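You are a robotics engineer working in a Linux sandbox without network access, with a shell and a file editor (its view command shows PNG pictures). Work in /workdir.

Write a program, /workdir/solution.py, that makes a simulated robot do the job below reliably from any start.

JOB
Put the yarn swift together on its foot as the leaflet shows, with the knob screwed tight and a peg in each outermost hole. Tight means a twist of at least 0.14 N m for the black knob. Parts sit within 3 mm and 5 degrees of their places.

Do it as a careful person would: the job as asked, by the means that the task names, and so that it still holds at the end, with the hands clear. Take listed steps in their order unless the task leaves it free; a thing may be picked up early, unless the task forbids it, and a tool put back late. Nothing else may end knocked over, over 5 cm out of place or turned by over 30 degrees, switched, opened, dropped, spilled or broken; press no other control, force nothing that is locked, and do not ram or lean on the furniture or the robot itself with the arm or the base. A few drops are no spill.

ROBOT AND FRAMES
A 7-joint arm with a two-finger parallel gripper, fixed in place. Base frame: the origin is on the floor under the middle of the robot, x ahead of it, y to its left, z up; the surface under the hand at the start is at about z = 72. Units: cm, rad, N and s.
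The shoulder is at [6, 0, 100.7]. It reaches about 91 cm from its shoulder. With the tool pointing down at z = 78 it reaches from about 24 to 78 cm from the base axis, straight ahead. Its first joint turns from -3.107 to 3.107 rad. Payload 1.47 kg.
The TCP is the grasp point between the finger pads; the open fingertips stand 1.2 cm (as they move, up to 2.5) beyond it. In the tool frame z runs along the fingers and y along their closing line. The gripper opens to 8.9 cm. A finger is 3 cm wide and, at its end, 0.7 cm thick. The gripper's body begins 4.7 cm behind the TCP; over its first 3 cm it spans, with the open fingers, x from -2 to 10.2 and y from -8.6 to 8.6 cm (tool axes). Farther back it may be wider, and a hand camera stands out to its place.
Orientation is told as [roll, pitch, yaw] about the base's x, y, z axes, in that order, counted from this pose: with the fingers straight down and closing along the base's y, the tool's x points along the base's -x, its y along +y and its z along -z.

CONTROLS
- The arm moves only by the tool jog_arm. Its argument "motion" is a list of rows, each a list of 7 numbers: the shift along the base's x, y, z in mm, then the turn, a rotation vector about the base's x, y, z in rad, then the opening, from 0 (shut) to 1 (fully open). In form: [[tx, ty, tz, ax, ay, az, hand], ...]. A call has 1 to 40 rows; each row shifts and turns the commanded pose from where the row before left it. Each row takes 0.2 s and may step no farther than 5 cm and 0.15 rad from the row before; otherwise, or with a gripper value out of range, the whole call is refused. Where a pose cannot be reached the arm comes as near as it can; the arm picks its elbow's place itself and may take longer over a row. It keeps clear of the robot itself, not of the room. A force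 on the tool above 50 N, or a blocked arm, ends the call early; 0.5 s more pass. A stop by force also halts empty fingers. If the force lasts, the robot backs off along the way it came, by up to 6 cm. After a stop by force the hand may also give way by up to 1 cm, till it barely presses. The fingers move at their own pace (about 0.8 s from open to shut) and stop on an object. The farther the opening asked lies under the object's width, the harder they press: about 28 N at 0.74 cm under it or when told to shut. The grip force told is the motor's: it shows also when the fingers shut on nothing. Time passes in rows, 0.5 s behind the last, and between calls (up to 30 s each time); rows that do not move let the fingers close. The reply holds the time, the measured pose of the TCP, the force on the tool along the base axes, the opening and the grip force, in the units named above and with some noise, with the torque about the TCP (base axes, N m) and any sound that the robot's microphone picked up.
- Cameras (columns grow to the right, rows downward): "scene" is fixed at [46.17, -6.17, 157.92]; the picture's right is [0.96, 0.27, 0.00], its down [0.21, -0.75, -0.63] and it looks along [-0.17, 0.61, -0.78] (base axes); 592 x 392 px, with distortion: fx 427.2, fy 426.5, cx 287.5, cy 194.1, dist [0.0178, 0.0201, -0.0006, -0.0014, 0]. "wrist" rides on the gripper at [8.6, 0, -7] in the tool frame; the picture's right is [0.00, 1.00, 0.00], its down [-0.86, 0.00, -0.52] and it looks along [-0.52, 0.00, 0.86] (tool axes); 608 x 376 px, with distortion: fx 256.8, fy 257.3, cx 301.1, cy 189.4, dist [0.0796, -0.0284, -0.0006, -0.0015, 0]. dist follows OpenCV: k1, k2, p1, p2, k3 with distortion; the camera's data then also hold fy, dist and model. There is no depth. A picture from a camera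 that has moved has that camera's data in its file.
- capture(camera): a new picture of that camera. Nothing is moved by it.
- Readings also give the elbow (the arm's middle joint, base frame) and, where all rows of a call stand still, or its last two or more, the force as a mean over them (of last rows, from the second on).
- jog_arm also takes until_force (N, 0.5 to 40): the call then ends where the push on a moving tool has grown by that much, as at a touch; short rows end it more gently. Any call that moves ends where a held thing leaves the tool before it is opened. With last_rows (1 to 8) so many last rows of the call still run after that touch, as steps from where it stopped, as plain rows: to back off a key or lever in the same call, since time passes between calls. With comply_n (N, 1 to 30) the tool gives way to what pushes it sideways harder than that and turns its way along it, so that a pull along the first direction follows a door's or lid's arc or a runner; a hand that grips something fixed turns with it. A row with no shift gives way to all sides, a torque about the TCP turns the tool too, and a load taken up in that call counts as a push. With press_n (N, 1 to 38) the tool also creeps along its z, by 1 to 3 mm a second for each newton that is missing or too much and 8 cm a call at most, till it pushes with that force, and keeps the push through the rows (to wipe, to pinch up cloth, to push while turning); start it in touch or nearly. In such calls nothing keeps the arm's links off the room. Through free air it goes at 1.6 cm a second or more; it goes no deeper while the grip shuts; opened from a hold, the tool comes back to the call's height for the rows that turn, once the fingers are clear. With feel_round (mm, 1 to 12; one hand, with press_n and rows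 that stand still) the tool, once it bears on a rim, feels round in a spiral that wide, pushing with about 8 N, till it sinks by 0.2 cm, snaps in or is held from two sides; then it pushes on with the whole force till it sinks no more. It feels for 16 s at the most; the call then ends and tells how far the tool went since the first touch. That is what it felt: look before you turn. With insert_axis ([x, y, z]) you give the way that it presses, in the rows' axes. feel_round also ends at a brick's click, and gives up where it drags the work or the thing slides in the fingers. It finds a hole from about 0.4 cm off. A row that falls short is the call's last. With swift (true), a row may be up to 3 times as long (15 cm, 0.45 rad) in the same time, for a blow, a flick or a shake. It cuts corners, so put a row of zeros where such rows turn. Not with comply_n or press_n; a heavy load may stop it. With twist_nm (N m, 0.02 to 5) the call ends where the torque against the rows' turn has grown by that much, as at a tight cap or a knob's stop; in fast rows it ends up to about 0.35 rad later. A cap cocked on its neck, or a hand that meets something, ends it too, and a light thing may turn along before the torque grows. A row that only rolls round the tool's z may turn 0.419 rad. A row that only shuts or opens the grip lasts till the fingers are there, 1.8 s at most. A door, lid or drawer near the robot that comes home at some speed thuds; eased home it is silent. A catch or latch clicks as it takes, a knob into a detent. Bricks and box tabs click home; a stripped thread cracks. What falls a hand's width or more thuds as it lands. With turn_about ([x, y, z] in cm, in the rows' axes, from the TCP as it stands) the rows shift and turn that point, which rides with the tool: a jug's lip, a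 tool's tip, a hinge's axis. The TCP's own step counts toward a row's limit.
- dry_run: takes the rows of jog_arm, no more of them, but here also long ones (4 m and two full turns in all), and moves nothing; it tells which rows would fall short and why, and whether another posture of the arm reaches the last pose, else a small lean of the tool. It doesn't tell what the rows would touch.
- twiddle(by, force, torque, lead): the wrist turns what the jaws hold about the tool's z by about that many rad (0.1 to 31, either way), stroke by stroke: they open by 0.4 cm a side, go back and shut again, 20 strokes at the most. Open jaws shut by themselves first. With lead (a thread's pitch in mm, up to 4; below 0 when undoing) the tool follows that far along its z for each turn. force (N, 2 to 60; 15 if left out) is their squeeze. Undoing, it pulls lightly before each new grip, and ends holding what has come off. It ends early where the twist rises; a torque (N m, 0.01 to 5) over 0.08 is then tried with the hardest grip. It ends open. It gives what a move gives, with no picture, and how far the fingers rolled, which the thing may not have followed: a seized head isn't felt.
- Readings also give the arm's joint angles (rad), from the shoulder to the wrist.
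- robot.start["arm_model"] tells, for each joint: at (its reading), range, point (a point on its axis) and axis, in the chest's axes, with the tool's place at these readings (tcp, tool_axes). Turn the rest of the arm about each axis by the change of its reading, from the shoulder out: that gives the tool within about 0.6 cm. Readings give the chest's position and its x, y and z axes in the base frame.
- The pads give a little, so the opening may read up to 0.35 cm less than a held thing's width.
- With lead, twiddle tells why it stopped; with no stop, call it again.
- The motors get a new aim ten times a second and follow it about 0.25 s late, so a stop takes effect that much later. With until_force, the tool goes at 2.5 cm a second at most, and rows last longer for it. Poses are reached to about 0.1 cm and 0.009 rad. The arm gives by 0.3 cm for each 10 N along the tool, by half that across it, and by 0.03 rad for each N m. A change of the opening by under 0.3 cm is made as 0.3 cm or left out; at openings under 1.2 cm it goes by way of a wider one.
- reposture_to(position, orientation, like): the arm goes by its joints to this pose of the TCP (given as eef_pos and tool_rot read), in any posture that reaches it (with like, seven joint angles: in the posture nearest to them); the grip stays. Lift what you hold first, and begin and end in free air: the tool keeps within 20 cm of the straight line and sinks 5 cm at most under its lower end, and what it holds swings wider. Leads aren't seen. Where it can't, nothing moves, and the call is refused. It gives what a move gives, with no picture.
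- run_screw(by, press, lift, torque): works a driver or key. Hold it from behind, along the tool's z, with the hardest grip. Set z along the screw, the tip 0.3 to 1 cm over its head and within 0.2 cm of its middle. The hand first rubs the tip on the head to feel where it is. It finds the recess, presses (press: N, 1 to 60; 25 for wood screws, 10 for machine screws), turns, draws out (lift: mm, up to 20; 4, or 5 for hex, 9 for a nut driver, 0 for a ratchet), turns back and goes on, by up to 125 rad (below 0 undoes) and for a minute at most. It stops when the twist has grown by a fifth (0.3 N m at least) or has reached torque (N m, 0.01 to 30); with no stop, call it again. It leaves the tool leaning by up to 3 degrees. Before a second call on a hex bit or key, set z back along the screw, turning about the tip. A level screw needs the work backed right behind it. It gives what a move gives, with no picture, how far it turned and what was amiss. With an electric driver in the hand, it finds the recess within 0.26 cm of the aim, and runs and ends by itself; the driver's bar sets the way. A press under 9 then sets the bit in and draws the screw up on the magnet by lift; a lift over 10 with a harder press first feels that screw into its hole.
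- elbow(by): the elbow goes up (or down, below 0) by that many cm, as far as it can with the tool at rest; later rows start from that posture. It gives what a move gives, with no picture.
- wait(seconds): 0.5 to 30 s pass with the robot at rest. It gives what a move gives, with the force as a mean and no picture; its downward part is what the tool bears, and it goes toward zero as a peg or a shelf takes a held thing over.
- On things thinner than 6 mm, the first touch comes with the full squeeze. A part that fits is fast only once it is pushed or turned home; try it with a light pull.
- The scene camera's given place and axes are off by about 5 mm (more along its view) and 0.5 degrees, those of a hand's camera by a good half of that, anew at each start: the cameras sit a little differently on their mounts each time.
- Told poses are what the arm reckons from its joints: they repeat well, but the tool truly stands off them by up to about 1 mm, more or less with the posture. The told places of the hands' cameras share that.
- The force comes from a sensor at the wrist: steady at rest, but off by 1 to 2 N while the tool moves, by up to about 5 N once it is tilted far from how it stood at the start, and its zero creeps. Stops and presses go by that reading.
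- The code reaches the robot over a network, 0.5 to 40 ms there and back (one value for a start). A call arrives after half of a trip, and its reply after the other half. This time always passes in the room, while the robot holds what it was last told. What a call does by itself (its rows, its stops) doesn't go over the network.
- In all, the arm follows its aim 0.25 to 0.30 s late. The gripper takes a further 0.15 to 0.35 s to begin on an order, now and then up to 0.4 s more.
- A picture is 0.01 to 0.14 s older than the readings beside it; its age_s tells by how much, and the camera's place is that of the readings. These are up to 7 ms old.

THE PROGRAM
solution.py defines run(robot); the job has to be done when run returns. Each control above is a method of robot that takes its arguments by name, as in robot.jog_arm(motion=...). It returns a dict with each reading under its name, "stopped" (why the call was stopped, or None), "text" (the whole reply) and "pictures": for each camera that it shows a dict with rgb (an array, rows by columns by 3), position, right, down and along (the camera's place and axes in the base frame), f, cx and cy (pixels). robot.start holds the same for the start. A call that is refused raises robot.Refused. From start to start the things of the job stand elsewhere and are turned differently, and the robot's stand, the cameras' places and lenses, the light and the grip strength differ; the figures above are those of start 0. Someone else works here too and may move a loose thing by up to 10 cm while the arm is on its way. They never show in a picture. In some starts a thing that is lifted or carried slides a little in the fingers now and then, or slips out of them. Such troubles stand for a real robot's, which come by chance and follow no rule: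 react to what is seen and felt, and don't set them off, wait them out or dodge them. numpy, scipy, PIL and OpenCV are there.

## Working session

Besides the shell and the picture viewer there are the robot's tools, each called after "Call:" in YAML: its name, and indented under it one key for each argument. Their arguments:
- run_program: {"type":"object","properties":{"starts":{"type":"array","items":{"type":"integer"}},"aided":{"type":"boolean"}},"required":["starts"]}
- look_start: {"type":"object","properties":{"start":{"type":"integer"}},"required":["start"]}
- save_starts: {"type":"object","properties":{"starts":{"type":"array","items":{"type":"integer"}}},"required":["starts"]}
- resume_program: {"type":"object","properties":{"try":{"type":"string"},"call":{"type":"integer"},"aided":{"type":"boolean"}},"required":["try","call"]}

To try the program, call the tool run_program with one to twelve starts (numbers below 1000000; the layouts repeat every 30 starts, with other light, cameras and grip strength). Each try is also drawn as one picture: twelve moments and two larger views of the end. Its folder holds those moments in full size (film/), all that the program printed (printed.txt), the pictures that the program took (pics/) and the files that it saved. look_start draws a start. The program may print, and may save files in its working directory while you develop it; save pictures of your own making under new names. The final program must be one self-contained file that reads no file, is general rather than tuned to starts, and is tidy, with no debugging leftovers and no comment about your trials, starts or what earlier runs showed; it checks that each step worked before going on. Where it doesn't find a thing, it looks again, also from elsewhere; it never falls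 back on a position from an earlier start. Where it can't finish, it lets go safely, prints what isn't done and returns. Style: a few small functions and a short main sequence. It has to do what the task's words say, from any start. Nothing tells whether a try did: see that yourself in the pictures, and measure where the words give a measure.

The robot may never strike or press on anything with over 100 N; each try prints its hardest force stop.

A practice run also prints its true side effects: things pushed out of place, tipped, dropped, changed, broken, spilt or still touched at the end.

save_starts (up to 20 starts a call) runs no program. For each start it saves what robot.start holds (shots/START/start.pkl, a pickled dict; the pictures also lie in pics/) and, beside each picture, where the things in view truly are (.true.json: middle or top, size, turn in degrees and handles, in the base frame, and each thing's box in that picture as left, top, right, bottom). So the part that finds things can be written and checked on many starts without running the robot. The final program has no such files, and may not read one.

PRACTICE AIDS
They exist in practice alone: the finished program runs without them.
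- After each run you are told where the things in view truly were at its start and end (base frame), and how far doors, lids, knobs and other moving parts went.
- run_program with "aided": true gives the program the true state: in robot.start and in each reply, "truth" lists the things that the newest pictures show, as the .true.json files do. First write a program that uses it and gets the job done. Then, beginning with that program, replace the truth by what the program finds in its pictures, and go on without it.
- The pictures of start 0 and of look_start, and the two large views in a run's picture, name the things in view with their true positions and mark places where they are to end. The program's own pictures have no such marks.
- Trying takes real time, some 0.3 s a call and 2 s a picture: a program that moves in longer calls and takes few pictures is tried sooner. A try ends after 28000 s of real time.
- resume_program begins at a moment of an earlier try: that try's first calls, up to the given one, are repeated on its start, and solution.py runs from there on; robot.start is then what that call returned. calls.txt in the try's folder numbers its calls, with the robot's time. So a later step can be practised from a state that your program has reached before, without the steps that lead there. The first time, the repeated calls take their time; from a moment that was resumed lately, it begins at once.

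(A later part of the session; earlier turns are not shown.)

```bash
cd /workdir && cat src/a_head.py src/b_view.py
```

```text
"""Put the yarn swift together: washer, dark arm, pale arm, knob, then four pegs.

The wrist camera is calibrated on the holes of the swift's arms. Every part is
found in its pictures, measured again in the fingers, set in place and checked.
Lengths are in cm, angles in rad.
"""
from contextlib import suppress
from copy import copy
from dataclasses import dataclass, field, replace
from functools import cache, cached_property, partial
from itertools import permutations, product, takewhile

import cv2
import numpy as np
from scipy.ndimage import gaussian_filter1d, maximum_filter
from scipy.optimize import least_squares, minimize
from scipy.spatial.transform import Rotation

UP = np.array([0.0, 0.0, 1.0])
TABLE = 72.0

# The kit. Heights of seats are those of a part's underside.
ARM_HALF, ARM_WIDTH, ARM_HEIGHT, NOTCH = 18.5, 2.6, 1.8, 0.9
KIT = {"washer": 1, "dark": 1, "pale": 1, "knob": 1, "peg": 4}
ARMS = ("dark", "pale")
HOLES = np.array([-16.2, -12.7, -9.2, 0.0, 9.2, 12.7, 16.2])
PEG_LENGTH, TENON, PEG_HEAD = 10.0, 1.5, 9.3
CROSS_TOP = TABLE + 7.5
SEAT = {"washer": TABLE + 5.2, "dark": TABLE + 5.7, "pale": TABLE + 5.7,
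        "knob": TABLE + 7.6, "peg": CROSS_TOP - TENON}
KNOB_ON_THREAD = TABLE + 8.33
TIGHT = 0.25  # N m, well over the 0.14 asked for
BOARD = 0.4  # thickness of the board that bears the pegs' block
PEG_IN_BLOCK = TABLE + 0.5
WIDTH = {"washer": 3.4, "dark": ARM_WIDTH, "pale": ARM_WIDTH, "knob": 3.1, "peg": 1.7}
HOVER = {"washer": 5.0, "dark": 4.2, "pale": 4.2, "knob": 2.6, "peg": 4.0}  # above the seat, for the last look
LEAFLET_HALF, LEAFLET_HEIGHT, LEAFLET_LEAN, LEAFLET_DEPTH = 21.0, 26.5, 15.3, 19.3

# The robot.
SHOULDER = np.array([6.0, 0.0, 100.7])
FULL_OPENING = 8.88
LONGEST_STRETCH = 63.3
LOOKOUT = TABLE + 34.0  # height of the TCP for looking over the table
DOWNWARD = np.diag([-1.0, 1.0, -1.0])
FINGER = [(0.7, 0.0, 1.9), (1.2, 1.9, 4.2), (2.0, 4.2, 5.6), (4.2, 5.6, 7.2)]  # thickness, from, to behind the tip


class Trouble(Exception):
    """A step did not go as planned, and may be tried again."""


class Stuck(Exception):
    """The job cannot be finished."""


# ------------------------------------------------------------------ geometry

def heading(angle):
    return np.array([np.cos(angle), np.sin(angle), 0.0])


def bearing(vector):
    return np.arctan2(vector[1], vector[0])


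def wrapped(angle, period=2 * np.pi):
    return (angle + period / 2) % period - period / 2


def turn(vector):
    return Rotation.from_rotvec(vector).as_matrix()


def at_height(point, z):
    return np.array([point[0], point[1], z])


def apart(a, b):
    """Distance as seen from above."""
    return np.linalg.norm(a[..., :2] - b[..., :2], axis=-1)


@dataclass
class Pose:
    """A place and its axes. Parts have their origin in the middle of the underside."""
    at: np.ndarray
    axes: np.ndarray = field(default_factory=lambda: np.eye(3))

    def place(self, points):
        return self.at + np.asarray(points, float) @ self.axes.T

    def local(self, points):
        return (points - self.at) @ self.axes

    def __matmul__(self, other):
        return Pose(self.place(other.at), self.axes @ other.axes)

    def inverse(self):
        return Pose(-self.at @ self.axes, self.axes.T)

    def nudged(self, step):
        """Shifted and turned by six numbers along its own axes."""
        return self @ Pose(step[:3], turn(step[3:6]))

    def raised(self, height):
        return Pose(self.at + height * UP, self.axes)

    @property
    def angle(self):
        return bearing(self.axes[:, 0])

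    @property
    def tilt(self):
        return np.arccos(np.clip(self.axes[2, 2], -1, 1))


def flat(point, angle=0.0):
    return Pose(np.array(point, float), turn(angle * UP))


def turned(*profile):
    """Surface points of a convex turned piece, from (radius, height) pairs."""
    angles = np.linspace(0, 2 * np.pi, 48, endpoint=False)
    return np.array([[r * np.cos(a), r * np.sin(a), h] for r, h in profile for a in angles])


BAR = np.array([[x, side * y, z] for x in np.linspace(-ARM_HALF, ARM_HALF, 38) for side in (-1, 1)
                for y, z in ((1.2, 0.0), (1.3, 0.1), (1.3, 1.7), (1.2, 1.8))])
SHAPE = {
    "dark": [BAR], "pale": [BAR], "cross": [BAR, BAR[:, [1, 0, 2]]],
    "foot": [turned((6.0, 0.2), (6.22, 0.9), (6.1, 1.4))],
    "washer": [turned((1.7, 0.0), (1.7, 0.5))],
    "knob": [turned((1.53, 0.33), (1.53, 1.6), (1.3, 1.95))],
    "peg": [turned((0.22, 0.0), (0.43, 0.28), (0.43, TENON)), turned((0.885, TENON), (0.895, 1.8), (0.685, 2.3)),
            turned((0.685, 2.0), (0.645, 8.6)),
            turned((0.6, 8.5), (0.79, 8.9), (0.8, PEG_HEAD), (0.77, 9.6), (0.63, 9.85), (0.35, PEG_LENGTH))],
}


def hole_points(kind):
    """Middles of the holes on the upper side of an arm or of the whole cross."""
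    if kind not in ARMS + ("cross",):
        return np.zeros((0, 3))
    if kind == "cross":
        points = hole_points("pale")[HOLES != 0]
        return np.vstack([points, points[:, [1, 0, 2]]])
    points = np.c_[HOLES, 0 * HOLES, np.full(len(HOLES), ARM_HEIGHT)]
    points[HOLES == 0, 2] -= NOTCH if kind == "dark" else 0
    return points


def fingertip(width):
    """How far the fingertips stand beyond the TCP at an opening."""
    return np.sqrt(5.5 ** 2 - (width / 2 - 0.9) ** 2) - 3.0


def finger_boxes(width):
    """The fingers as boxes in the tool frame, each a list of (low, high) for x, y and z."""
    tip = fingertip(width)
    return [[(-1.5, 1.5), (side * width / 2, side * (width / 2 + thick)), (tip - to, tip - start)]
            for side in (-1, 1) for thick, start, to in FINGER]


def leaflet_corners(leaflet):
    """The leaflet's pose lies on the middle of its lower edge, with x pointing behind it."""
    return leaflet.place([[depth, side * (LEAFLET_HALF + 0.5), z] for side in (-1, 1)
                          for depth, z in ((0, 0), (LEAFLET_LEAN, LEAFLET_HEIGHT), (LEAFLET_DEPTH, 0))])


# ------------------------------------------------------------------ pictures

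def ramp(values, low, high):
    return np.clip((values - low) / (high - low), 0, 1)


class View:
    """One picture with its camera. Colours are logarithms, counted from the table's blue."""

    def __init__(self, picture, mount=np.zeros(6)):
        left, _, right = np.linalg.svd(np.c_[picture["right"], picture["down"], picture["along"]])
        self.told = Pose(np.array(picture["position"], float), left @ right)
        self.camera = self.told.nudged(mount)
        self.focal = np.array([picture["f"], picture.get("fy", picture["f"])])
        self.middle = np.array([picture["cx"], picture["cy"]]) - 0.5
        self.lens = np.array(picture.get("dist", np.zeros(5)), float)
        self.rgb = cv2.GaussianBlur(np.asarray(picture["rgb"], np.float32), (0, 0), 0.6)
        self.seen = np.ones(self.rgb.shape[:2], np.float32)

    @cached_property
    def colour(self):
        red, green, blue = np.moveaxis(np.log(self.rgb + 8), 2, 0)
        warm, lit = red - blue, self.rgb[..., 1] > 45
        table = lit & (warm < np.percentile(warm[lit], 3) + 0.12)
        shades = {"red": red - green, "yellow": green - blue, "warm": warm, "light": green, "wood": red}
        return {name: shade - np.median(shade[table]) for name, shade in shades.items()}

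    def shade(self, name):
        """A colour channel, or how much each pixel looks like a material (0 to 1)."""
        c = self.colour
        if name not in c:
            neutral = ramp(c["warm"], 0.08, 0.16) * ramp(c["warm"], 0.6, 0.45)
            c[name] = {
                "table": lambda: ramp(c["warm"], 0.2, 0.1),
                "white": lambda: neutral * ramp(c["light"], 0.05, 0.3),
                "black": lambda: neutral * ramp(c["light"], -0.1, -0.4),
                "orange": lambda: ramp(c["red"], 0.42, 0.54),
                "gold": lambda: ramp(c["yellow"] - c["red"], 0.35, 0.6),
                "timber": lambda: ramp(c["warm"], 0.3, 0.55),
                "dull": lambda: -c["light"] - 2 * np.minimum(abs(c["warm"] - 0.33), 0.35),
            }[name]()
        return c[name]

    def project(self, points, camera=None):
        inside = (camera or self.camera).local(points)
        xy = inside[..., :2] / np.maximum(inside[..., 2:], 0.1)
        x, y = xy[..., :1], xy[..., 1:]
        k1, k2, p1, p2, k3 = self.lens
        r2 = np.minimum(x * x + y * y, 2.6)
        bent = xy * (1 + r2 * (k1 + r2 * (k2 + r2 * k3)) + 2 * np.clip(p1 * y + p2 * x, -0.1, 0.1))
        return (bent + r2 * [p2, p1]) * self.focal + self.middle

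    def read(self, image, pixels):
        pixels = np.asarray(pixels, np.float32)
        flat_pixels = pixels.reshape(-1, pixels.shape[-2], 2)
        values = cv2.remap(image, flat_pixels[..., 0], flat_pixels[..., 1], cv2.INTER_LINEAR)
        return values.reshape(pixels.shape[:-1] + image.shape[2:])

    def sample(self, names, points):
        """The named shades at these points of the room (0 where hidden), then whether they are seen."""
        pixels = self.project(points)
        seen = self.read(self.seen, pixels)
        return [self.read(self.shade(name), pixels) * seen for name in names] + [seen]

    def hide(self, corners):
        """Leave out what a convex body covers."""
        pairs = np.array(list(permutations(corners, 2)))
        points = np.vstack([pairs[:, 0] * t + pairs[:, 1] * (1 - t) for t in np.linspace(0.5, 1, 8)])
        points = points[self.camera.local(points)[:, 2] > 1.5]
        if len(points) > 2:
            hull = cv2.convexHull(self.project(points).astype(np.int32))
            cv2.fillConvexPoly(self.seen, hull, 0)
            cv2.polylines(self.seen, [hull], True, 0, 5)

    def whole(self):
        """The same view with nothing left out."""
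        view = copy(self)
        view.seen = np.ones_like(self.seen)
        return view


def floor_grid(middle, half, step, z):
    ticks = np.arange(-half, half + step / 2, step)
    x, y = np.meshgrid(ticks + middle[0], ticks + middle[1])
    return np.dstack([x, y, np.full_like(x, z)])


def ring_mean(image, inner, outer, step):
    reach = int(outer / step)
    radius = step * np.hypot(*np.mgrid[-reach:reach + 1, -reach:reach + 1])
    kernel = ((radius >= inner) & (radius <= outer)).astype(np.float32)
    return cv2.filter2D(image, -1, kernel / kernel.sum())


def peaks(score, grid, least, spacing):
    """(score, point) of the local maxima, best first, no two of them closer than spacing."""
    found = []
    rows, columns = np.nonzero((score > least) & (score == maximum_filter(score, 5)))
    for row, column in sorted(zip(rows, columns), key=lambda index: -score[index])[:400]:
        if all(apart(grid[row, column], point) > spacing for _, point in found):
            found.append((score[row, column], grid[row, column]))
    return found


def falling(profiles):
    """How much each profile falls from one sample to the next."""
    return -gaussian_filter1d(profiles, 3, axis=1, order=1, mode="nearest")


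def steepest(slopes, ticks):
    """The tick at which each row of slopes is greatest."""
    near = abs(np.arange(len(ticks)) - slopes.argmax(1)[:, None]) <= 8
    weight = np.clip(slopes - 0.6 * slopes.max(1, keepdims=True), 0, None) * near + 1e-12
    return (weight * ticks).sum(1) / weight.sum(1)


# ------------------------------------------------------------------ measuring

FINE = 0.2
# The shade that falls at a part's outline, and by how much per pixel at least.
OUTLINE_SHADE = {"washer": ("yellow", 0.06), "knob": ("dull", 0.06), "peg": ("red", 0.025),
                 **dict.fromkeys(("foot", "cross") + ARMS, ("warm", 0.07))}


def outline(view, kind, pose):
    """Points of a part, in its own frame, that form its outline, with the normals there."""
    hulls, points, normals = [], [np.zeros((0, 3))], [np.zeros((0, 2))]
    for piece in SHAPE[kind]:
        seen_from = view.camera.local(pose.place(piece))
        piece = piece[np.hypot(*seen_from[:, :2].T) < 1.6 * seen_from[:, 2]]
        if len(piece) > 2:
            pixels = view.project(pose.place(piece)).astype(np.float32)
            order = cv2.convexHull(pixels, returnPoints=False)[:, 0]
            hulls.append((piece[order], pixels[order]))
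    for corners, pixels in hulls:
        side = np.roll(pixels, -1, 0) - pixels
        length = np.linalg.norm(side, axis=1) + 1e-6
        ends = np.cumsum(length)
        marks = np.linspace(0, ends[-1], int(np.clip(ends[-1] / 2, 12, 200)), endpoint=False)
        k = np.searchsorted(ends, marks, "right")
        share = 1 - ((ends[k] - marks) / length[k])[:, None]
        free = [all(cv2.pointPolygonTest(other, tuple(pixel), True) < -0.5
                    for _, other in hulls if other is not pixels) for pixel in pixels[k] + share * side[k]]
        points.append((corners[k] + share * (np.roll(corners, -1, 0)[k] - corners[k]))[free])
        normals.append((side[k, ::-1] * [1, -1] / length[k, None])[free])
    return np.vstack(points), np.vstack(normals)


def outline_marks(view, kind, pose, reach):
    """Edges sought within reach of a part's outline. From afar they are told by the part's shade, then by any contrast.

    Rows hold the point, the normal, the pixel (nan where none is found) and whether the shade is right there.
    """
    points, normals = outline(view, kind, pose)
    if not len(points):
        return np.zeros((0, 8))
    pixels = view.project(pose.place(points))
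    span = max(3.0, reach * view.focal[0] / np.linalg.norm(pose.at - view.camera.at))
    ticks = np.arange(-span, span, 0.25)
    lines = pixels[:, None] + ticks[:, None] * normals[:, None]
    name, least = OUTLINE_SHADE[kind]
    slopes = 4 * falling(view.read(view.shade(name), lines)) / least
    right_shade = slopes.max(1) > 1
    if reach < FINE:
        slopes = np.linalg.norm(falling(view.read(view.rgb, lines)), axis=2) * np.exp(-(ticks / span) ** 2)
    offsets = np.where(slopes.max(1) > 1, steepest(slopes, ticks), np.nan)
    inside = np.all((pixels > span) & (pixels < np.array(view.seen.shape[::-1]) - span - 1), axis=1)
    marks = np.c_[points, normals, pixels + offsets[:, None] * normals, right_shade]
    return marks[inside & (view.read(view.seen, pixels) > 0.5)]


def centre_hole(view, point, axes):
    """The exact middle of the hole near a point, in the plane of axes; nan if it is not round."""
    rim = np.array([heading(a) for a in np.linspace(0, 2 * np.pi, 32, endpoint=False)])
    ticks = np.linspace(0.3, 0.75, 24)
    design = np.c_[rim[:, :2], np.ones(len(rim))]
    for _ in range(8):
        colours = view.read(view.rgb, view.project(point + (rim @ axes.T)[:, None] * ticks[:, None]))
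        unlike_wood = np.linalg.norm(colours - colours[:, -2:].mean(1, keepdims=True), axis=-1)
        contrast = unlike_wood[:, :10].max(1) + 1e-6
        inside = ramp(np.maximum.accumulate(unlike_wood[:, ::-1], axis=1) / contrast[:, None], 0.3, 0.7)
        radii = ticks[0] + np.ptp(ticks) * inside.mean(1)
        weights = clear = np.minimum(contrast / (0.2 * colours[:, -1].mean() + 1), 1)
        for _ in range(3):
            circle = np.linalg.lstsq(design * weights[:, None], radii * weights, rcond=None)[0]
            weights = clear / np.hypot(1, (design @ circle - radii) / 0.03)
        point = point + axes[:, :2] @ circle[:2]
    return point if weights.mean() > 0.45 and 0.38 < circle[2] < 0.56 else np.full(3, np.nan)


def hole_scores(view, grid, step):
    """How much each point of a grid looks like a dark hole in wood, and how light the wood is."""
    wood, timber, seen = view.sample(["wood", "timber"], grid)
    around = ring_mean(wood, 0.65, 1.0, step)
    uneven = np.sqrt(np.abs(ring_mean(wood * wood, 0.65, 1.0, step) - around ** 2))
    score = around - ring_mean(wood, 0, 0.3, step) - uneven
    fits = (ring_mean(timber, 0.65, 1.0, step) > 0.4) & (ring_mean(seen, 0, 1.0, step) > 0.98)
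    return score * fits, around


def hole_marks(view, kind, pose, reach=0.0):
    """The holes of an arm, in the form of outline_marks. With reach, the darkest spot that near is taken."""
    marks = []
    for hole in hole_points(kind):
        near, sight = pose.place(hole), view.camera.at - pose.place(hole)
        if (sight @ pose.axes[:, 2] < 0.55 * np.linalg.norm(sight) or np.linalg.norm(sight) > 52
                or view.sample([], pose.place(hole + floor_grid((0, 0), 0.6, 0.6, 0)))[0].min() < 1):
            continue
        if reach:
            grid = pose.place(hole + floor_grid((0, 0), reach + 1.0, 0.1, 0.0))
            near = grid[10:-10, 10:-10].reshape(-1, 3)[hole_scores(view, grid, 0.1)[0][10:-10, 10:-10].argmax()]
        pixel = view.project(centre_hole(view, near, pose.axes))
        marks += [[*hole, *normal, *pixel, True] for normal in ((1, 0), (0, 1), (-1, 0), (0, -1))]
    return np.reshape(marks, (-1, 8))


def misfit(view, pose, marks, camera=None):
    """How many pixels each mark lies inside the part's outline."""
    return ((view.project(pose.place(marks[:, :3]), camera) - marks[:, 5:7]) * marks[:, 3:5]).sum(1)


def measure(kind, pose, views, slack, reach=0.8):
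    """Fit a part to its edges and holes. slack gives how far each of its six freedoms may be off.

    Returns the pose and the share of the sought marks that agree with it.
    """
    scale, guess = np.r_[slack, 0.7], np.zeros(7)
    pivot = flat(PEG_HEAD * UP * (kind == "peg"))

    def moved(x):
        return (pose @ pivot).nudged(x * scale) @ pivot.inverse()

    for search in (reach, reach, max(reach / 2, FINE), 0.15, 0.12):
        near = moved(guess)
        marks = [np.vstack([outline_marks(view, kind, near, search)] + [hole_marks(view, kind, near, search * (search > FINE))] * 4)
                 for view in views]

        def errors(x):
            return np.concatenate([misfit(view, moved(x), m) + x[6] * scale[6] for view, m in zip(views, marks)])

        soft = 0.4 + 6 * (search - 0.12)
        guess = least_squares(lambda x: np.r_[0.7 * soft * np.arctan(np.nan_to_num(errors(x)) / soft), x], guess).x
    agreeing = (abs(errors(guess)) < 1.0) * np.vstack(marks)[:, 7]
    return moved(guess), agreeing.sum() / max(len(agreeing), 20)


def sag_between(before, after, arm):
    """How far the outermost hole of an arm has sunk from one picture to the next."""
    x, y = np.meshgrid(np.arange(3, ARM_HALF + 0.1, 0.07), np.arange(-1.4, 1.41, 0.07))
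    top = np.dstack([x, y, np.full_like(x, ARM_HEIGHT)])
    was = np.dstack(before.sample(["wood", "warm"], arm.place(top)))

    def mismatch(motion):
        sag, swing, shift = motion
        moved = arm.nudged(np.array([shift, 0, 0, 0, sag / HOLES[-1], swing / HOLES[-1]]))
        now = np.dstack(after.sample(["wood", "warm"], moved.place(top)))
        seen = was[..., 2:] * now[..., 2:] > 0.99
        change = (now - was)[..., :2] * seen
        detail = cv2.GaussianBlur(change, (0, 0), 1) - cv2.GaussianBlur(change, (0, 0), 4)
        return np.sqrt(np.log1p((detail / 0.05) ** 2).sum() / max(seen.sum(), 1)) + 3 * shift ** 2

    return minimize(mismatch, np.zeros(3), method="Powell", bounds=[(-0.3, 1), (-0.4, 0.4), (-0.15, 0.15)],
                    options={"xtol": 0.01, "ftol": 1e-3}).x[0]


def calibrate(views, arms):
    """The camera's error on its mount, from the arms' holes seen from several sides; and the misfit."""
    slide = np.array([1, 1, 0, 0, 0, 1.0])
    guess = np.zeros(6 + 6 * len(arms))

    def placed(x):
        return {kind: pose.nudged(step * slide) for (kind, pose), step in zip(arms.items(), x[6:].reshape(-1, 6))}

    for reach in (1.4, 0.4):
        marks = [(view, kind, hole_marks(view, kind, pose, reach))
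                 for view in views for kind, pose in placed(guess).items()]

        def errors(x):
            poses = placed(x)
            found = np.concatenate([misfit(v, poses[k], m, v.told.nudged(x[:6])) for v, k, m in marks])
            return found[np.isfinite(found)]

        guess = least_squares(lambda x: np.r_[errors(x), 0.3 * x[:3], 15 * x[3:6], 0.01 * x[6:]],
                              guess, loss="soft_l1", f_scale=0.3).x
        for view in views:
            view.camera = view.told.nudged(guess[:6])
    left = abs(errors(guess))
    return guess[:6], np.percentile(left, 85) if len(left) > 120 else np.inf
```

```bash
cd /workdir && cat src/c_find.py src/d_plan.py
```

```text
# ------------------------------------------------------------------ finding

def find_foot(view):
    """The orange disc on the blue table, or None."""
    step = 0.5
    grid = floor_grid((10, 0), 85, step, TABLE + 1.2)
    warm, table, _ = view.sample(["warm", "table"], grid)
    warm = np.minimum(warm, 1.0)
    score = ring_mean(warm, 0, 5.5, step) - ring_mean(warm, 7, 9, step)
    found = peaks(score * (ring_mean(table, 7, 11, step) > 0.25), grid, 0.5, 10)
    return flat(at_height(found[0][1], TABLE)) if found else None


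def find_leaflet(views, foot):
    """The leaflet's lower edge: a white border of known length that faces the foot. Or None."""
    step, best, found = 0.4, 0.4, None
    across, deep = np.meshgrid(np.arange(-45, 45, step), np.arange(7, 40, step))
    points = np.dstack([deep, across, 0 * deep])
    for angle in bearing(foot.at - SHOULDER) + np.radians(np.arange(-60, 61, 1.5)):
        frame = flat(foot.at, angle)
        white, seen = np.sum([v.sample(["white"], frame.place(points)) for v in views], axis=0)
        white = cv2.blur(white / np.maximum(seen, 1), (int(2 * LEAFLET_HALF / step), 2))
        score = white[3:] - white[:-3]
        if score.max() > best:
            best = score.max()
            found = flat(frame.place(points[1:-2].reshape(-1, 3)[score.argmax()]), angle)
    return found


def has_tone(kind, wood):
    return (wood > 0.42) == (kind == "pale")


def find_arm(kind, views, foot):
    """The arm, by the pattern of its holes: a list of one pose or none."""
    grid = floor_grid(foot.at, 55, 0.12, TABLE + ARM_HEIGHT)
    bar = np.array([[x, y, ARM_HEIGHT] for x in np.arange(-18, 18.1, 1.0) for y in (-0.8, 0.8)])
    guesses = []
    for view in views:
        score, wood = hole_scores(view, grid, 0.12)
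        holes = np.array([point for _, point in peaks(score * has_tone(kind, wood), grid, 0.2, 1.5)[:40]])
        for first, second in permutations(holes, 2):
            for inner, outer in ((4, 5), (5, 6), (4, 6)):
                if abs(apart(first, second) - HOLES[outer] + HOLES[inner]) < 0.4:
                    angle = bearing(second - first)
                    pose = flat(at_height(first - HOLES[inner] * heading(angle), TABLE), angle)
                    hits = np.sum(apart(pose.place(hole_points(kind))[:, None], holes).min(1) < 0.6)
                    timber, seen = np.sum([v.sample(["timber"], pose.place(bar)) for v in views], axis=0)
                    guesses.append((hits + 12 * timber.sum() / max(seen.sum(), 1), pose))
    score, pose = max(guesses, key=lambda guess: guess[0], default=(0, None))
    return [pose] if score > 11.5 else []


def find_strip(kind, views, foot):
    """An arm that has fallen on its side shows no holes, only a long strip of its wood: a list of one pose."""
    step = 0.4
    grid = floor_grid(foot.at, 55, step, TABLE + ARM_WIDTH)
    samples = [view.sample(["timber", "wood"], grid) for view in views]
    strip = sum(timber * has_tone(kind, wood) for timber, wood, _ in samples) / np.maximum(sum(seen for *_, seen in samples), 1)
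    guesses = []
    for angle in np.radians(np.arange(0, 180, 2.0)):
        along, across, _ = abs(flat(0 * UP, angle).local(floor_grid((0, 0), 22, step, 0)).transpose(2, 0, 1))
        core = (along < ARM_HALF) & (across < ARM_HEIGHT / 2)
        rim = (along < ARM_HALF + 3) & (across < 4) & ((along > ARM_HALF) | (across > 2))
        score = cv2.filter2D(strip, -1, core / core.sum() - rim / rim.sum())
        guesses.append((score.max(), angle, grid.reshape(-1, 3)[score.argmax()]))
    _, angle, middle = max(guesses)
    return [flat(middle, angle) @ Pose(np.array([0, ARM_HEIGHT, -ARM_WIDTH]) / 2, turn([np.pi / 2, 0, 0]))]


def find_cross(views, foot):
    """The direction of the dark arm on the spindle: a list of one angle or none."""
    angles = np.radians(np.arange(0, 180, 1.0))
    bar = np.array([[x, y, CROSS_TOP - TABLE] for x in np.r_[-18:-6.5, 7:18.5] for y in (-0.9, 0.9)])
    points = np.array([flat(foot.at, angle).place(bar) for angle in angles])
    timber, wood, seen = np.sum([view.sample(["timber", "wood"], points) for view in views], axis=(0, 3))
    score = (timber - np.maximum(wood - 0.3 * seen, 0)) / np.maximum(seen, 1)
    score = gaussian_filter1d(score, 1.5, mode="wrap")
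    return [angles[score.argmax()]] if score.max() > 0.6 else []


def find_discs(kind, views, foot):
    """Places where the washer or the knob seems to lie, the likeliest first."""
    step, name, z = 0.25, {"washer": "gold", "knob": "black"}[kind], {"washer": 1.0, "knob": 1.3}[kind]
    grid = floor_grid(foot.at, 50, step, TABLE + z)
    scores = []
    for view in views:
        shade, table, _ = view.sample([name, "table"], grid)
        score = ring_mean(shade, 0, 1.4, step) - ring_mean(shade, 2.4, 3.2, step)
        scores.append(score * (ring_mean(table, 0, 8, step) > 0.15))
    score = 0.7 * np.max(scores, axis=0) + 0.3 * np.mean(scores, axis=0)
    return [flat(at_height(point, TABLE + 0.4)) for _, point in peaks(score, grid, 0.3, 3)]


def find_standing_pegs(views, foot):
    """Pegs in their block: places whose whole upright line looks orange from every side."""
    heights = PEG_IN_BLOCK + np.linspace(2.3, 9.7, 7)
    grid = floor_grid(foot.at, 36, 0.2, PEG_IN_BLOCK)
    orange, seen = np.sum([view.sample(["orange"], grid + (z - PEG_IN_BLOCK) * UP)
                           for view in views for z in heights], axis=0)
    score = cv2.GaussianBlur(orange / np.maximum(seen, 2 * len(heights)), (0, 0), 1.5)
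    return [flat(point) for _, point in peaks(score * (apart(grid, foot.at) > 8), grid, 0.6, 2.8)]




# ------------------------------------------------------------------ room and reach

def tool(at, facing, lean=0.0, roll=0.0):
    """A pose of the TCP. The camera is on the side that it faces; lean tips the fingers that way."""
    return Pose(np.array(at, float), Rotation.from_euler("xyz", [roll, lean, facing + np.pi]).as_matrix() @ DOWNWARD)


def tool_angles(pose):
    """(facing, lean, roll), with facing counted so that the wrist never turns through its stop."""
    roll, lean, yaw = Rotation.from_matrix(pose.axes @ DOWNWARD).as_euler("xyz")
    outward = bearing(pose.at - SHOULDER)
    return np.array([outward + wrapped(yaw + np.pi - outward), lean, roll])


def wrist_twist(pose):
    return abs(tool_angles(pose)[0] - bearing(pose.at - SHOULDER))


def stretch(pose):
    """The distance that upper arm and forearm have to span."""
    along = pose.axes[:, 2]
    wrist = pose.at - 24.7 * along - SHOULDER
    return np.hypot(wrist @ along, np.linalg.norm(np.cross(wrist, along)) - 7.6)


def within_reach(pose):
    """The pose, drawn toward the shoulder as far as need be."""
    while stretch(pose) > LONGEST_STRETCH:
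        pose = Pose(pose.at - 0.3 * heading(bearing(pose.at - SHOULDER)), pose.axes)
    return pose


def between(start, end, step):
    """Poses on the straight way from start to end, a row's step apart."""
    first, last = tool_angles(start), tool_angles(end)
    count = int(max(np.linalg.norm(end.at - start.at) / step, np.linalg.norm(last - first) / 0.12)) + 1
    return [tool(start.at + t * (end.at - start.at), *(first + t * (last - first)))
            for t in np.arange(1, count + 1) / count]


# For collisions, a body is a set of upright cylinders: rows of x, y, z, radius and half height.
BULK = {
    "foot": [(0, 0, top / 2, radius, top / 2) for radius, top in ((6.3, 1.5), (5, 1.9), (3.2, 3), (2.1, 5.2), (0.5, 8.7))],
    "washer": [(0, 0, 0.25, 1.7, 0.25)],
    "knob": [(0, 0, 1.0, 1.55, 1.0)],
    "peg": [(0, 0, z, 0.88, 0.88) for z in np.linspace(0.88, 9.12, 6)],
    "block": [(0, 0, 0.5, 2.0, 1.0)],
    **dict.fromkeys(ARMS, [(x, 0, 0.9, 1.4, 0.9) for x in np.linspace(-17.3, 17.3, 29)]),
}


@cache
def hand_bulk(opening):
    """The fingers, the gripper's body with the camera, and the wrist, in the tool frame."""
    rows = []
    for thick, start, end in FINGER:
        radius = min(thick / 2, 0.75)
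        for x, out, back in product(np.linspace(radius - 1.5, 1.5 - radius, 4), {radius, thick - radius},
                                    (start + radius, end - radius)):
            rows += [(x, side * (opening / 2 + out), fingertip(opening) - back, radius, radius) for side in (-1, 1)]
    rows += [(x, y, -5.7, 1.0, 1.0) for x, y in product(np.linspace(-1, 9.2, 7), np.linspace(-4, 4, 6))]
    rows += [(x, y, -10.2, 2.5, 2.5) for x, y in product(np.linspace(-2, 8.2, 4), np.linspace(-4.2, 4.2, 4))]
    return np.array(rows + [(0, 0, z, 6.5, 6.5) for z in (-17, -25)])


@dataclass(eq=False)
class Part:
    kind: str
    pose: Pose

    def bulk(self, frame=Pose(np.zeros(3))):
        rows = np.array(BULK[self.kind], float)
        return np.c_[(frame @ self.pose).place(rows[:, :3]), rows[:, 3:]]


@dataclass
class Bench:
    """What is known of the table. Fitted parts turn with the cross and are given in its frame."""
    foot: Pose
    cross: Pose = None
    leaflet: Pose = None
    loose: list = field(default_factory=list)
    fitted: list = field(default_factory=list)
    views: list = field(default_factory=list)

    def obstacles(self, but=None):
        return np.vstack([Part("foot", self.foot).bulk()] + [part.bulk(self.cross) for part in self.fitted]
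                         + [part.bulk() for part in self.loose if part is not but])

    def hand_gaps(self, pose, opening, obstacles):
        """As gaps, for the hand at a pose; the last column is the sloping leaflet."""
        rows = hand_bulk(opening)
        body = np.c_[pose.place(rows[:, :3]), rows[:, 3:]]
        beside, above = gaps(body, obstacles)
        depth, side, height = self.leaflet.local(body[:, :3]).T
        slope = np.minimum((depth + body[:, 3] + 0.5) / LEAFLET_LEAN, 1.0) * LEAFLET_HEIGHT
        return np.c_[beside, abs(side) - body[:, 3] - LEAFLET_HALF - 1.5], np.c_[above, height - body[:, 3] / 2 - slope]


def of_kind(parts, *kinds):
    return [part for part in parts if part.kind in kinds]


def gaps(body, obstacles):
    """How far each cylinder of a body stays beside, and above, each obstacle."""
    beside = apart(body[:, None], obstacles) - body[:, 3:4] - obstacles[:, 3]
    return beside, body[:, 2:3] - body[:, 4:5] - obstacles[:, 2] - obstacles[:, 4]


def lift_needed(beside, above):
    return np.max(1.2 - above[beside < 1.5], initial=0.0)


# ------------------------------------------------------------------ choosing grips

# Where the pads take a part (from its origin; an arm from its very middle), how far behind the fingertips that lies, and the opening before.
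HOLD = {"washer": ((0, 0, 0.25), 0.28, 4.8), "knob": ((0, 0, 1.2), 0.55, 4.6), "peg": ((0, 0, PEG_HEAD), 1.7, 2.8),
        "dark": ((-2.0, 0, 0), 0.65, 4.2), "pale": ((-3.2, 0, 0), 0.65, 4.2)}
SPINS = np.radians(np.arange(0, 360, 10))


def rating(bench, pose, opening, obstacles, headroom=12.0):
    """How good a pose of the hand is: free of things, upright and easy on the wrist. Below 0 it is unfit."""
    if max(stretch(pose), stretch(pose.raised(headroom))) > LONGEST_STRETCH or wrist_twist(pose) > 2.3:
        return -9.0
    room = np.maximum(*bench.hand_gaps(pose, opening, obstacles)).min()
    return min(room, 1.2) * (1 - 0.7 * abs(tool_angles(pose)[1])) * (1 - 0.08 * wrist_twist(pose))


def grip_at(part, facing, lean):
    """The pose of the TCP that takes a part, with the fingertips clear of the table."""
    point, inset, _ = HOLD[part.kind]
    frame = flat(part.pose.place(ARM_HEIGHT / 2 * UP), facing) if part.kind in ARMS else part.pose
    axes = tool(part.pose.at, facing, lean).axes
    tips = frame.place(point) + inset * axes[:, 2]
    tips[2] = max(tips[2], TABLE + (0.12 if part.kind == "washer" else 0.22) + 1.5 * abs(np.sin(lean)))
    return Pose(tips - fingertip(WIDTH[part.kind]) * axes[:, 2], axes)


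def in_fingers(grip, part):
    """The part in the frame of a tool that has shut on it, which centres and squares it."""
    seen = grip.inverse() @ part.pose
    pitch = np.arctan2(-seen.axes[0, 2], -seen.axes[2, 2])
    return Part(part.kind, Pose(seen.at * [1, 0, 1], turn([0, pitch, 0]) @ DOWNWARD))


def best_seat(bench, load, seats):
    """Of a part's equal seats, the one that suits the hand best, with its rating.

    A peg must be aimed most exactly along its arm, and the camera tells most exactly what lies across its view.
    """
    obstacles = bench.obstacles()
    hovering = [(bench.cross @ seat @ load.pose.inverse()).raised(HOVER[load.kind]) for seat in seats]
    headroom, along_arm = (3.0, 0.6) if load.kind == "peg" else (12.0, 0.0)
    scores = [rating(bench, pose, HOLD[load.kind][2], obstacles, headroom) * (1 - along_arm * abs(np.cos(seat.angle - bearing(seat.at))))
              for pose, seat in zip(hovering, seats)]
    return max(scores), seats[np.argmax(scores)]


def best_grip(bench, part, seats=None):
    """(rating, facing, lean) of the best grip on a part from which one of the seats is reached."""
    obstacles = bench.obstacles(but=part)
    facings = part.pose.angle + np.array([0, np.pi]) if part.kind in ARMS else SPINS
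    leans = (0.0, 0.1, 0.2) if part.kind == "washer" else np.arange(0, 0.65, 0.1)
    rated = [(rating(bench, grip_at(part, facing, lean), HOLD[part.kind][2], obstacles), facing, lean)
             for lean in leans for facing in facings]
    feasible = {}
    for score, facing, lean in sorted(rated, reverse=True):
        load = in_fingers(grip_at(part, facing, lean), part)
        if seats is not None and lean not in feasible:
            feasible[lean] = best_seat(bench, load, seats)[0] > 0.2
        if score > 0.05 and feasible.get(lean, True):
            return score, facing, lean
    return -9.0, 0.0, 0.0
```

```bash
cd /workdir && cat src/e_hand.py src/f_survey.py; cat dev/hook.py; cat dev/sum.sh
```

```text
# ------------------------------------------------------------------ the hand

class Hand:
    """Moves, grips and takes pictures. What it holds, its load, is given in the tool frame."""

    def __init__(self, robot):
        self.robot, self.reading = robot, robot.start
        self.opening, self.mount = FULL_OPENING, np.zeros(6)
        self.load = self.as_gripped = self.taken_from = None

    @property
    def pose(self):
        roll, lean, yaw = self.reading["tool_rot"]
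        return tool(self.reading["eef_pos"], yaw - np.pi, lean, roll)

    @property
    def width(self):
        return self.reading["gripper_width"]

    @property
    def held(self):
        return self.pose @ self.load.pose

    def order(self, control, **arguments):
        try:
            self.reading = getattr(self.robot, control)(**arguments)
        except self.robot.Refused as refusal:
            raise Trouble(f"{control} was refused: {refusal}") from None

    def follow(self, corners, step, **options):
        """Go straight from corner to corner. Returns whether something stopped the hand."""
        poses = [self.pose]
        for corner in corners:
            poses += between(poses[-1], corner, step) + [corner]
        rows = [[*10 * (b.at - a.at), *Rotation.from_matrix(b.axes @ a.axes.T).as_rotvec(), self.opening / FULL_OPENING]
                for a, b in zip(poses, poses[1:] + poses[-1:])]
        for first in range(0, len(rows), 40):
            self.order("jog_arm", motion=np.array(rows[first:first + 40]).tolist(), **options)
            if self.load and self.width < WIDTH[self.load.kind] - 0.7:
                self.load = None
                raise Trouble("a part slipped out of the fingers")
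            if self.reading["stopped"]:
                return True
        return False

    def move(self, *corners, step=3.5):
        if self.follow(corners, step) or np.linalg.norm(self.pose.at - corners[-1].at) > 1.0:
            raise Trouble("the hand did not get where it should")

    def swing_over(self, point):
        """Go by the joints to high above a point of the table, with the wrist in the middle of its range."""
        outward = float(bearing(point - SHOULDER))
        above = within_reach(tool(at_height(point, LOOKOUT), outward))
        self.order("reposture_to", position=above.at.tolist(), orientation=[0.0, 0.0, outward - np.pi],
                   like=[outward, 0.3, 0.0, 1.4, 0.0, 1.1, 0.0])

    def bring(self, goal):
        """Put the load exactly at a pose. The joints stick and overshoot, so correct by part of the error, in little hops."""
        self.move(goal.raised(0.3) @ self.load.pose.inverse(), step=1.5)
        for _ in range(8):
            nearer = Pose(self.pose.at + (goal.at - self.held.at) * [0.4, 0.4, 0.9], self.pose.axes)
            self.move(nearer.raised(0.3), nearer, step=0.2)
            if apart(goal.at, self.held.at) < 0.03:
                break

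    def lower(self, goal, force=4.0, step=0.16):
        """Go down to a pose of the TCP, or until something is touched. Returns whether it was."""
        return self.follow([goal, goal], step, until_force=force)

    def feel_round(self, width_mm):
        """Ease the load over an edge of the spindle."""
        self.order("jog_arm", motion=[[0.0] * 7] * 3, press_n=4.0, feel_round=width_mm, insert_axis=[0, 0, -1])

    def is_held(self):
        """Whether the load resists a small push to either side."""
        rest = self.pose
        held = all(self.follow([rest.nudged(np.array([0, side, 0, 0, 0, 0]))] * 2, 0.1, until_force=2.5) for side in (0.4, -0.4))
        self.move(rest)
        return held

    def open_to(self, opening):
        self.opening, self.load = opening, None
        self.order("jog_arm", motion=[[0.0] * 6 + [opening / FULL_OPENING]] * 3)

    def look(self):
        view = View(self.robot.capture(camera="wrist")["pictures"]["wrist"], self.mount)
        for box in finger_boxes(self.width):
            view.hide(self.pose.place(list(product(*box))))
        return view

    def look_past_peg(self):
        view = self.look()
        view.hide(self.held.place(list(product((-1.0, 1.0), (-1.0, 1.0), (0.0, PEG_LENGTH)))))
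        return view


def travel(hand, bench, goal):
    """Go to a pose over all that is in the way, and no higher. An arm is first drawn away from the leaflet."""
    corners, obstacles = [hand.pose, goal], bench.obstacles()
    if hand.load and hand.load.kind in ARMS:
        behind = bench.leaflet.axes[:, 0]
        corners.insert(1, Pose(hand.pose.at - max((hand.held.at - bench.foot.at) @ behind, 0) * behind, hand.pose.axes))
    level = [Pose(at_height(corner.at, max(hand.pose.at[2], goal.at[2])), corner.axes) for corner in corners]
    lift = 0.0
    for pose in [pose for start, end in zip(level, level[1:]) for pose in between(start, end, 1.5)]:
        lift = max(lift, lift_needed(*bench.hand_gaps(pose, max(hand.opening, round(hand.width)), obstacles)))
        if hand.load:
            lift = max(lift, lift_needed(*gaps(hand.load.bulk(pose), obstacles)))
    hand.move(*[within_reach(corner.raised(lift)) for corner in level], goal)


def look_from(hand, bench, pose):
    """A picture from a pose, or from as near to it as there is room."""
    pose = within_reach(pose)
    travel(hand, bench, within_reach(pose.raised(lift_needed(*bench.hand_gaps(pose, hand.opening, bench.obstacles())))))
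    return hand.look()


# ------------------------------------------------------------------ looking over the table

# How far a part's first guess may be off, in each of its six freedoms.
ON_TABLE = {"washer": [1, 1, 1, 0, 0, 0], "knob": [1, 1, 0, 0, 0, 0], "peg": [0.4, 0.4, 0, 0, 0, 0],
            **dict.fromkeys(ARMS, [1, 1, 0, 0, 0, 0.05])}
ON_ITS_SIDE = [1, 0, 1, 0, 0.05, 0]
# Where the parts belong, in the frame of the cross.
PLACES = {kind: [(SEAT[kind] - SEAT["dark"]) * UP + (kind == "peg") * HOLES[-1] * heading(k * np.pi / 2) for k in range(count)]
          for kind, count in KIT.items()}


def seats_at(kind, point):
    """The ways in which a part may be turned in its place."""
    return [flat(point, angle) for angle in {"dark": (0, np.pi), "pale": (np.pi / 2, -np.pi / 2)}.get(kind, SPINS)]


def overviews(hand, bench, attempt):
    """Pictures of the table from the left, the middle and the right; every attempt from other places."""
    outward = bench.leaflet.angle if bench.leaflet else bearing(bench.foot.at - SHOULDER)
    frame = flat(at_height(bench.foot.at, LOOKOUT) + 5 * bool(attempt) * heading(2.4 * attempt), outward)
    hand.opening = FULL_OPENING
    views = []
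    for ahead, aside, facing, lean in ((-4, 20, np.pi / 2, 0), (2, 3, 0, 0.12), (-3, -18, -np.pi / 2, 0)):
        pose = within_reach(tool(frame.place([ahead, aside, 0]), outward + facing, lean))
        hand.move(within_reach(Pose(at_height(hand.pose.at, LOOKOUT), hand.pose.axes)), pose)
        views.append(hand.look())
    return views


def measure_loose(kind, guess, views, reach):
    """As measure, for a part at rest. The knob may lie on the table or on the board."""
    heights = (TABLE, TABLE + BOARD) if kind == "knob" else (guess.at[2],)
    slack = ON_TABLE[kind] if guess.tilt < 1 else ON_ITS_SIDE
    fits = [measure(kind, guess.raised(z - guess.at[2]), views, slack, reach) for z in heights]
    return max(fits, key=lambda fit: fit[1])


def sight(kind, bench):
    """The loose parts of a kind that the last overviews show."""
    views, foot, fitted = bench.views, bench.foot, of_kind(bench.fitted, kind)
    if kind == "peg":
        guesses = [guess for guess in find_standing_pegs(views, foot)
                   if all(apart(guess.at, bench.cross.place(peg.pose.at)) > 1.5 for peg in fitted)]
    elif kind in ARMS:
        guesses = find_arm(kind, views, foot) + find_strip(kind, views, foot)
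    else:
        guesses = find_discs(kind, views, foot)[:3]
    fits = [measure_loose(kind, guess, views, 0.8) for guess in guesses]
    if kind in ARMS:
        fits.sort(key=lambda fit: -fit[1])
    return [Part(kind, pose) for pose, share in fits if share > 0.4][:KIT[kind] - len(fitted)]


def sight_cross(bench, views, near_hub=True):
    """Measure the spindle's place and how the arms on it have turned."""
    foot, share = measure("foot", bench.foot, views, [0.1, 0.1, 0, 0, 0, 0], 0.3) if near_hub else (None, 0)
    cross = flat(at_height((foot if share > 0.3 else bench.foot).at, SEAT["dark"]), bench.cross.angle)
    arms, play = len(of_kind(bench.fitted, *ARMS)), 0.03 if near_hub else 0.1
    if arms:
        cross, share = measure("dark" if arms == 1 else "cross", cross, views, [play, play, 0, 0, 0, 0.2])
    if share > 0.4:
        bench.cross = cross


def is_seated(bench, part):
    """Whether the last overviews show a part in its seat. The arms have some play, which shifts the pegs' holes."""
    seat, play = bench.cross @ part.pose, 0.3 if part.kind == "peg" else 0.1
    pose, share = measure(part.kind, seat, bench.views, [play, play, 0.5, 0.02, 0.02, 0.02 * (part.kind in ARMS)])
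    return share > 0.45 and apart(pose.at, seat.at) < 3 * play and abs(pose.at[2] - seat.at[2]) < 0.3


def survey(hand, bench, in_work=None):
    """Find the leaflet, the cross and all loose parts, and see which seats of the kind in work are filled.

    While something is missing, look again from elsewhere.
    """
    for attempt in range(4):
        bench.views = overviews(hand, bench, attempt)
        bench.leaflet = find_leaflet(bench.views, bench.foot) or bench.leaflet
        expected = [Part(in_work, seats_at(in_work, point)[0]) for point in PLACES.get(in_work, [])]
        bench.fitted = [part for part in bench.fitted if part.kind != in_work] + expected
        if of_kind(bench.fitted, *ARMS):
            for angle in find_cross(bench.views, bench.foot):
                bench.cross = flat(bench.cross.at, bench.cross.angle + wrapped(angle - bench.cross.angle, np.pi))
            sight_cross(bench, bench.views)
        bench.fitted = [part for part in bench.fitted if part not in expected or is_seated(bench, part)]
        for view in bench.views:
            view.hide(leaflet_corners(bench.leaflet))
            for arm in of_kind(bench.fitted, *ARMS):
                view.hide((bench.cross @ arm.pose).place(BAR[abs(BAR[:, 0]) == ARM_HALF]))
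        bench.loose = [part for kind in KIT if len(of_kind(bench.fitted, kind)) < KIT[kind]
                       for part in sight(kind, bench)]
        bench.loose += [Part("block", peg.pose) for peg in of_kind(bench.loose, "peg")]
        missing = [kind for kind in KIT if len(of_kind(bench.loose + bench.fitted, kind)) < KIT[kind]]
        if not missing:
            return
    raise Stuck("not found: " + ", ".join(missing))


def seek_foot(hand):
    """The foot as the scene camera shows it; failing that, swing the arm round and look with both cameras."""
    foot, outward = find_foot(View(hand.robot.start["pictures"]["scene"])), bearing(hand.pose.at - SHOULDER)
    for aside in (0.0, 0.7, -0.7):
        if foot is None:
            hand.swing_over(SHOULDER + 45 * heading(outward + aside))
            foot = find_foot(hand.look()) or find_foot(View(hand.robot.capture(camera="scene")["pictures"]["scene"]))
    if foot is None:
        raise Stuck("not found: foot")
    return foot


def get_bearings(hand):
    """Find the foot and the leaflet, and calibrate the wrist camera."""
    bench = Bench(seek_foot(hand))
    hand.swing_over(bench.foot.at)
    for attempt in range(4):
        views = overviews(hand, bench, attempt)
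        bench.foot = measure("foot", find_foot(views[1]) or bench.foot, views, [1, 1, 0, 0, 0, 0], 1.2)[0]
        bench.leaflet = find_leaflet(views, bench.foot)
        if bench.leaflet is None:
            continue
        for view in views:
            view.hide(leaflet_corners(bench.leaflet))
        arms = {kind: pose for kind in ARMS for pose in find_arm(kind, views, bench.foot)}
        if not arms:
            continue
        nearest = min(arms.values(), key=lambda arm: apart(arm.at, SHOULDER))
        outward = bearing(nearest.at - SHOULDER)
        for facing in outward + np.array([-np.pi / 2, 0, np.pi / 2]):
            views.append(look_from(hand, bench, tool(nearest.at - 6 * heading(outward) + 21 * UP, facing)))
        hand.mount, misfit_px = calibrate(views, arms)
        bench.foot, share = measure("foot", bench.foot, views, [1, 1, 0, 0, 0, 0], 1.0)
        if misfit_px < 0.5 and share > 0.5:
            bench.cross = flat(at_height(bench.foot.at, SEAT["dark"]))
            return bench
    raise Stuck("the foot, the leaflet or the arms are not to be made out")


# ---- practice only: logging
import pickle as _pk, time as _tm, traceback as _tb
_LOG = open('log.txt', 'w'); _PICS = []; _S = {'truth': {}, 'n': 0}
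np.set_printoptions(suppress=True, linewidth=220, precision=2)
def _log(*a): print(*a, file=_LOG, flush=True)
class _Rec:
    def __init__(s, r): s.r = r; s.start = r.start; s.Refused = r.Refused; s.last = r.start
    def __getattr__(s, name):
        def call(**k):
            r = getattr(s.r, name)(**k); _S['n'] += 1
            if name == 'capture':
                p = r['pictures'][k['camera']]; h = _S.get('hand')
                _PICS.append(dict(pic={**p, 'rgb': cv2.imencode('.png', p['rgb'])[1]}, reading={a: b for a, b in s.last.items() if a not in ('pictures', 'text')}, truth=r.get('truth'), n=_S['n'], mount=h.mount.copy(),
                                  load=None if h.load is None else (h.load.kind, h.load.pose.at.copy(), h.load.pose.axes.copy())))
                _S['truth'] = r.get('truth') or []
                _log(f"  [{_S['n']}] pic {len(_PICS) - 1}", s.last['eef_pos'], s.last['tool_rot'])
            else:
                s.last = r; extra = [l for l in r['text'].split('\n') if l.startswith('heard')]
                if r['stopped'] or extra or name != 'jog_arm' or k.get('until_force') or k.get('press_n'):
                    _log(f"  [{_S['n']}] {name} t={r['clock']}", r['eef_pos'], 'F', r['contact_force'], 'w', r['gripper_width'], (r['stopped'] or '').replace('the force on the tool changed by as much as was asked', 'TOUCH').split('; the commanded')[0][:110], extra or '', r.get('fingers rolled', ''), r.get('the tool went since the first touch', ''))
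            return r
        return call
_NAME = {'washer': 'brass washer', 'knob': 'black knob', 'dark': 'dark swift arm', 'pale': 'pale swift arm', 'peg': 'swift peg', 'cross': 'dark swift arm'}
_MID = {'washer': .25, 'knob': 1.0, 'dark': .9, 'pale': .9, 'peg': 5.0, 'cross': .9}
def _vs(kind, pose):
    T = [t for t in _S['truth'] if t['name'] == _NAME.get(kind) and 'yaw' in t]
    if not T: return ''
    c = pose.place([0, 0, _MID[kind]]); t = min(T, key=lambda t: np.linalg.norm(c - t['centre']))
    a = '' if kind in SHAPE else f" dyaw {np.degrees(wrapped(pose.angle - np.radians(t['yaw'] + 90), np.pi)):.1f}"
    return f"| err {c - t['centre']}{a} truetilt {t['tilt']}"
def _wrap(name, show):
    f = globals()[name]
    def g(*a, **k):
        if show is None: _log(name, *[x for x in a if isinstance(x, str)], *[x.kind for x in a if isinstance(x, Part)])
        r = f(*a, **k)
        if show and not (name == 'measure' and _S.get('quiet')): _log('   ', name, show(r, *a, **k))
        return r
    globals()[name] = g
_wrap('measure', lambda r, kind, pose, views, *a: f"{kind} {r[0].at} ang {np.degrees(r[0].angle):.1f} tilt {np.degrees(r[0].tilt):.1f} moved {r[0].at - pose.at} share {r[1]:.2f} views {len(views)} {_vs(kind, r[0])}")
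_wrap('calibrate', lambda r, *a: r)
_wrap('best_cross', lambda r, *a: np.round(r, 2))
_wrap('find_cross', lambda r, *a: np.degrees(r))
_wrap('is_seated', lambda r, b, p: f'{r} {p.kind}')
for _n in ('survey', 'tip_over', 'pick', 'insert', 'tighten', 'put_down'): _wrap(_n, None)
_sight = sight
def sight(kind, *a):
    _S['quiet'] = True; r = _sight(kind, *a); _S['quiet'] = False
    _log('    sight', kind, *[f"{p.pose.at} {_vs(kind, p.pose)[5:].split('truetilt')[0]};" for p in r]); return r
_init = Hand.__init__
def _hinit(s, r): _init(s, r); _S['hand'] = s
Hand.__init__ = _hinit
_lg = let_go
def let_go(hand): _log('    let_go', hand.load.kind, hand.held.at, 'F', hand.reading['contact_force']); _lg(hand)
_di = guide_in
def guide_in(hand, goal, hub):
    look = hand.look_past_peg
    def spy():
        v = look(); T = [t for t in _S['truth'] if 'yaw' in t]
        _log('      peg at', hand.held.at - goal.at, 'face', round(np.degrees(wrapped(tool_angles(hand.pose)[0] - bearing(goal.at - hub)))), 'arms', [t['foot_top_z'] for t in T if 'arm' in t['name']], 'pegs', [(t['centre'][2], t['tilt']) for t in T if t['name'] == 'swift peg' and t['centre'][2] != 77.5]); return v
    hand.look_past_peg = spy; r = _di(hand, goal, hub); del hand.look_past_peg; _log('    drop_in', r); return r
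_wrap('sag_between', lambda r, *a: f'{r:.2f}')
_wrap('centred_on_hole', lambda r, view, seat: f'{r.at} shift {r.at - seat.at} {r is seat}')
_wrap('sight_hole', lambda r, hand, bench, seat: f"{r.at} shift {r.at - (bench.cross @ seat).at}")
_wrap('sight_seat', lambda r, hand, bench, seat: f"{r.at} shift {r.at - (bench.cross @ seat).at}")
_fa = fit_all
def fit_all(hand, bench, kind): _pk.dump((hand.mount, _dump(bench)), open(f"state_{kind}.pkl", 'wb')); _log('STATE', kind, _S['n']); _fa(hand, bench, kind)
def _dump(b): d = lambda p: (p.at, p.axes); return d(b.foot), d(b.cross), d(b.leaflet), [(p.kind, d(p.pose)) for p in b.loose], [(p.kind, d(p.pose)) for p in b.fitted]
def _load(robot, path):
    hand = Hand(robot); hand.mount, s = _pk.load(open(path, 'rb'))
    return hand, Bench(*[Pose(*x) for x in s[:3]], *[[Part(k, Pose(*x)) for k, x in l] for l in s[3:]])
_run = run; _print = print
def print(*a, **k):
    _print(*a, **k)
    if 'file' not in k: _log('PRINT', *a)
def run(robot):
    t0 = _tm.time()
    try: _run(_Rec(robot))
    except Exception: _log(_tb.format_exc()); raise
    finally:
        _pk.dump(_PICS, open('pics.pkl', 'wb')); _log('real', round(_tm.time() - t0), 'cpu', round(_tm.process_time()), 'calls', _S['n'], 'pics', len(_PICS))
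_wrap('swing_cross', lambda r, hand, bench, angle: np.degrees(angle))
#!/bin/bash
cd /workdir; date; python dev/pegs.py $1 | sed 's/ 0.0 0.0(/(/g; s/ 0.0(/(/g; s/The swift is put togethe/DONE/; s/([-0-9.]*)([-0-9.]*) OK//g; s/the peg has slid in the /slid/g'; python dev/leaf.py $1
for r in runs/$1_*; do echo -n "${r##*start}:$(sed -n '/STATE washer/,/STATE peg/p' $r/log.txt | grep '^pick\|sight_seat\|sank\|swing_cross\|put_down' | sed 's/^pick \(.\).*/ \1/; s/.*sight_seat.*/./; s/.*sank.*/f/; s/.*swing_cross.*/ SWING/; s/put_down/P/' | tr -d '\n') | "; done; echo
```

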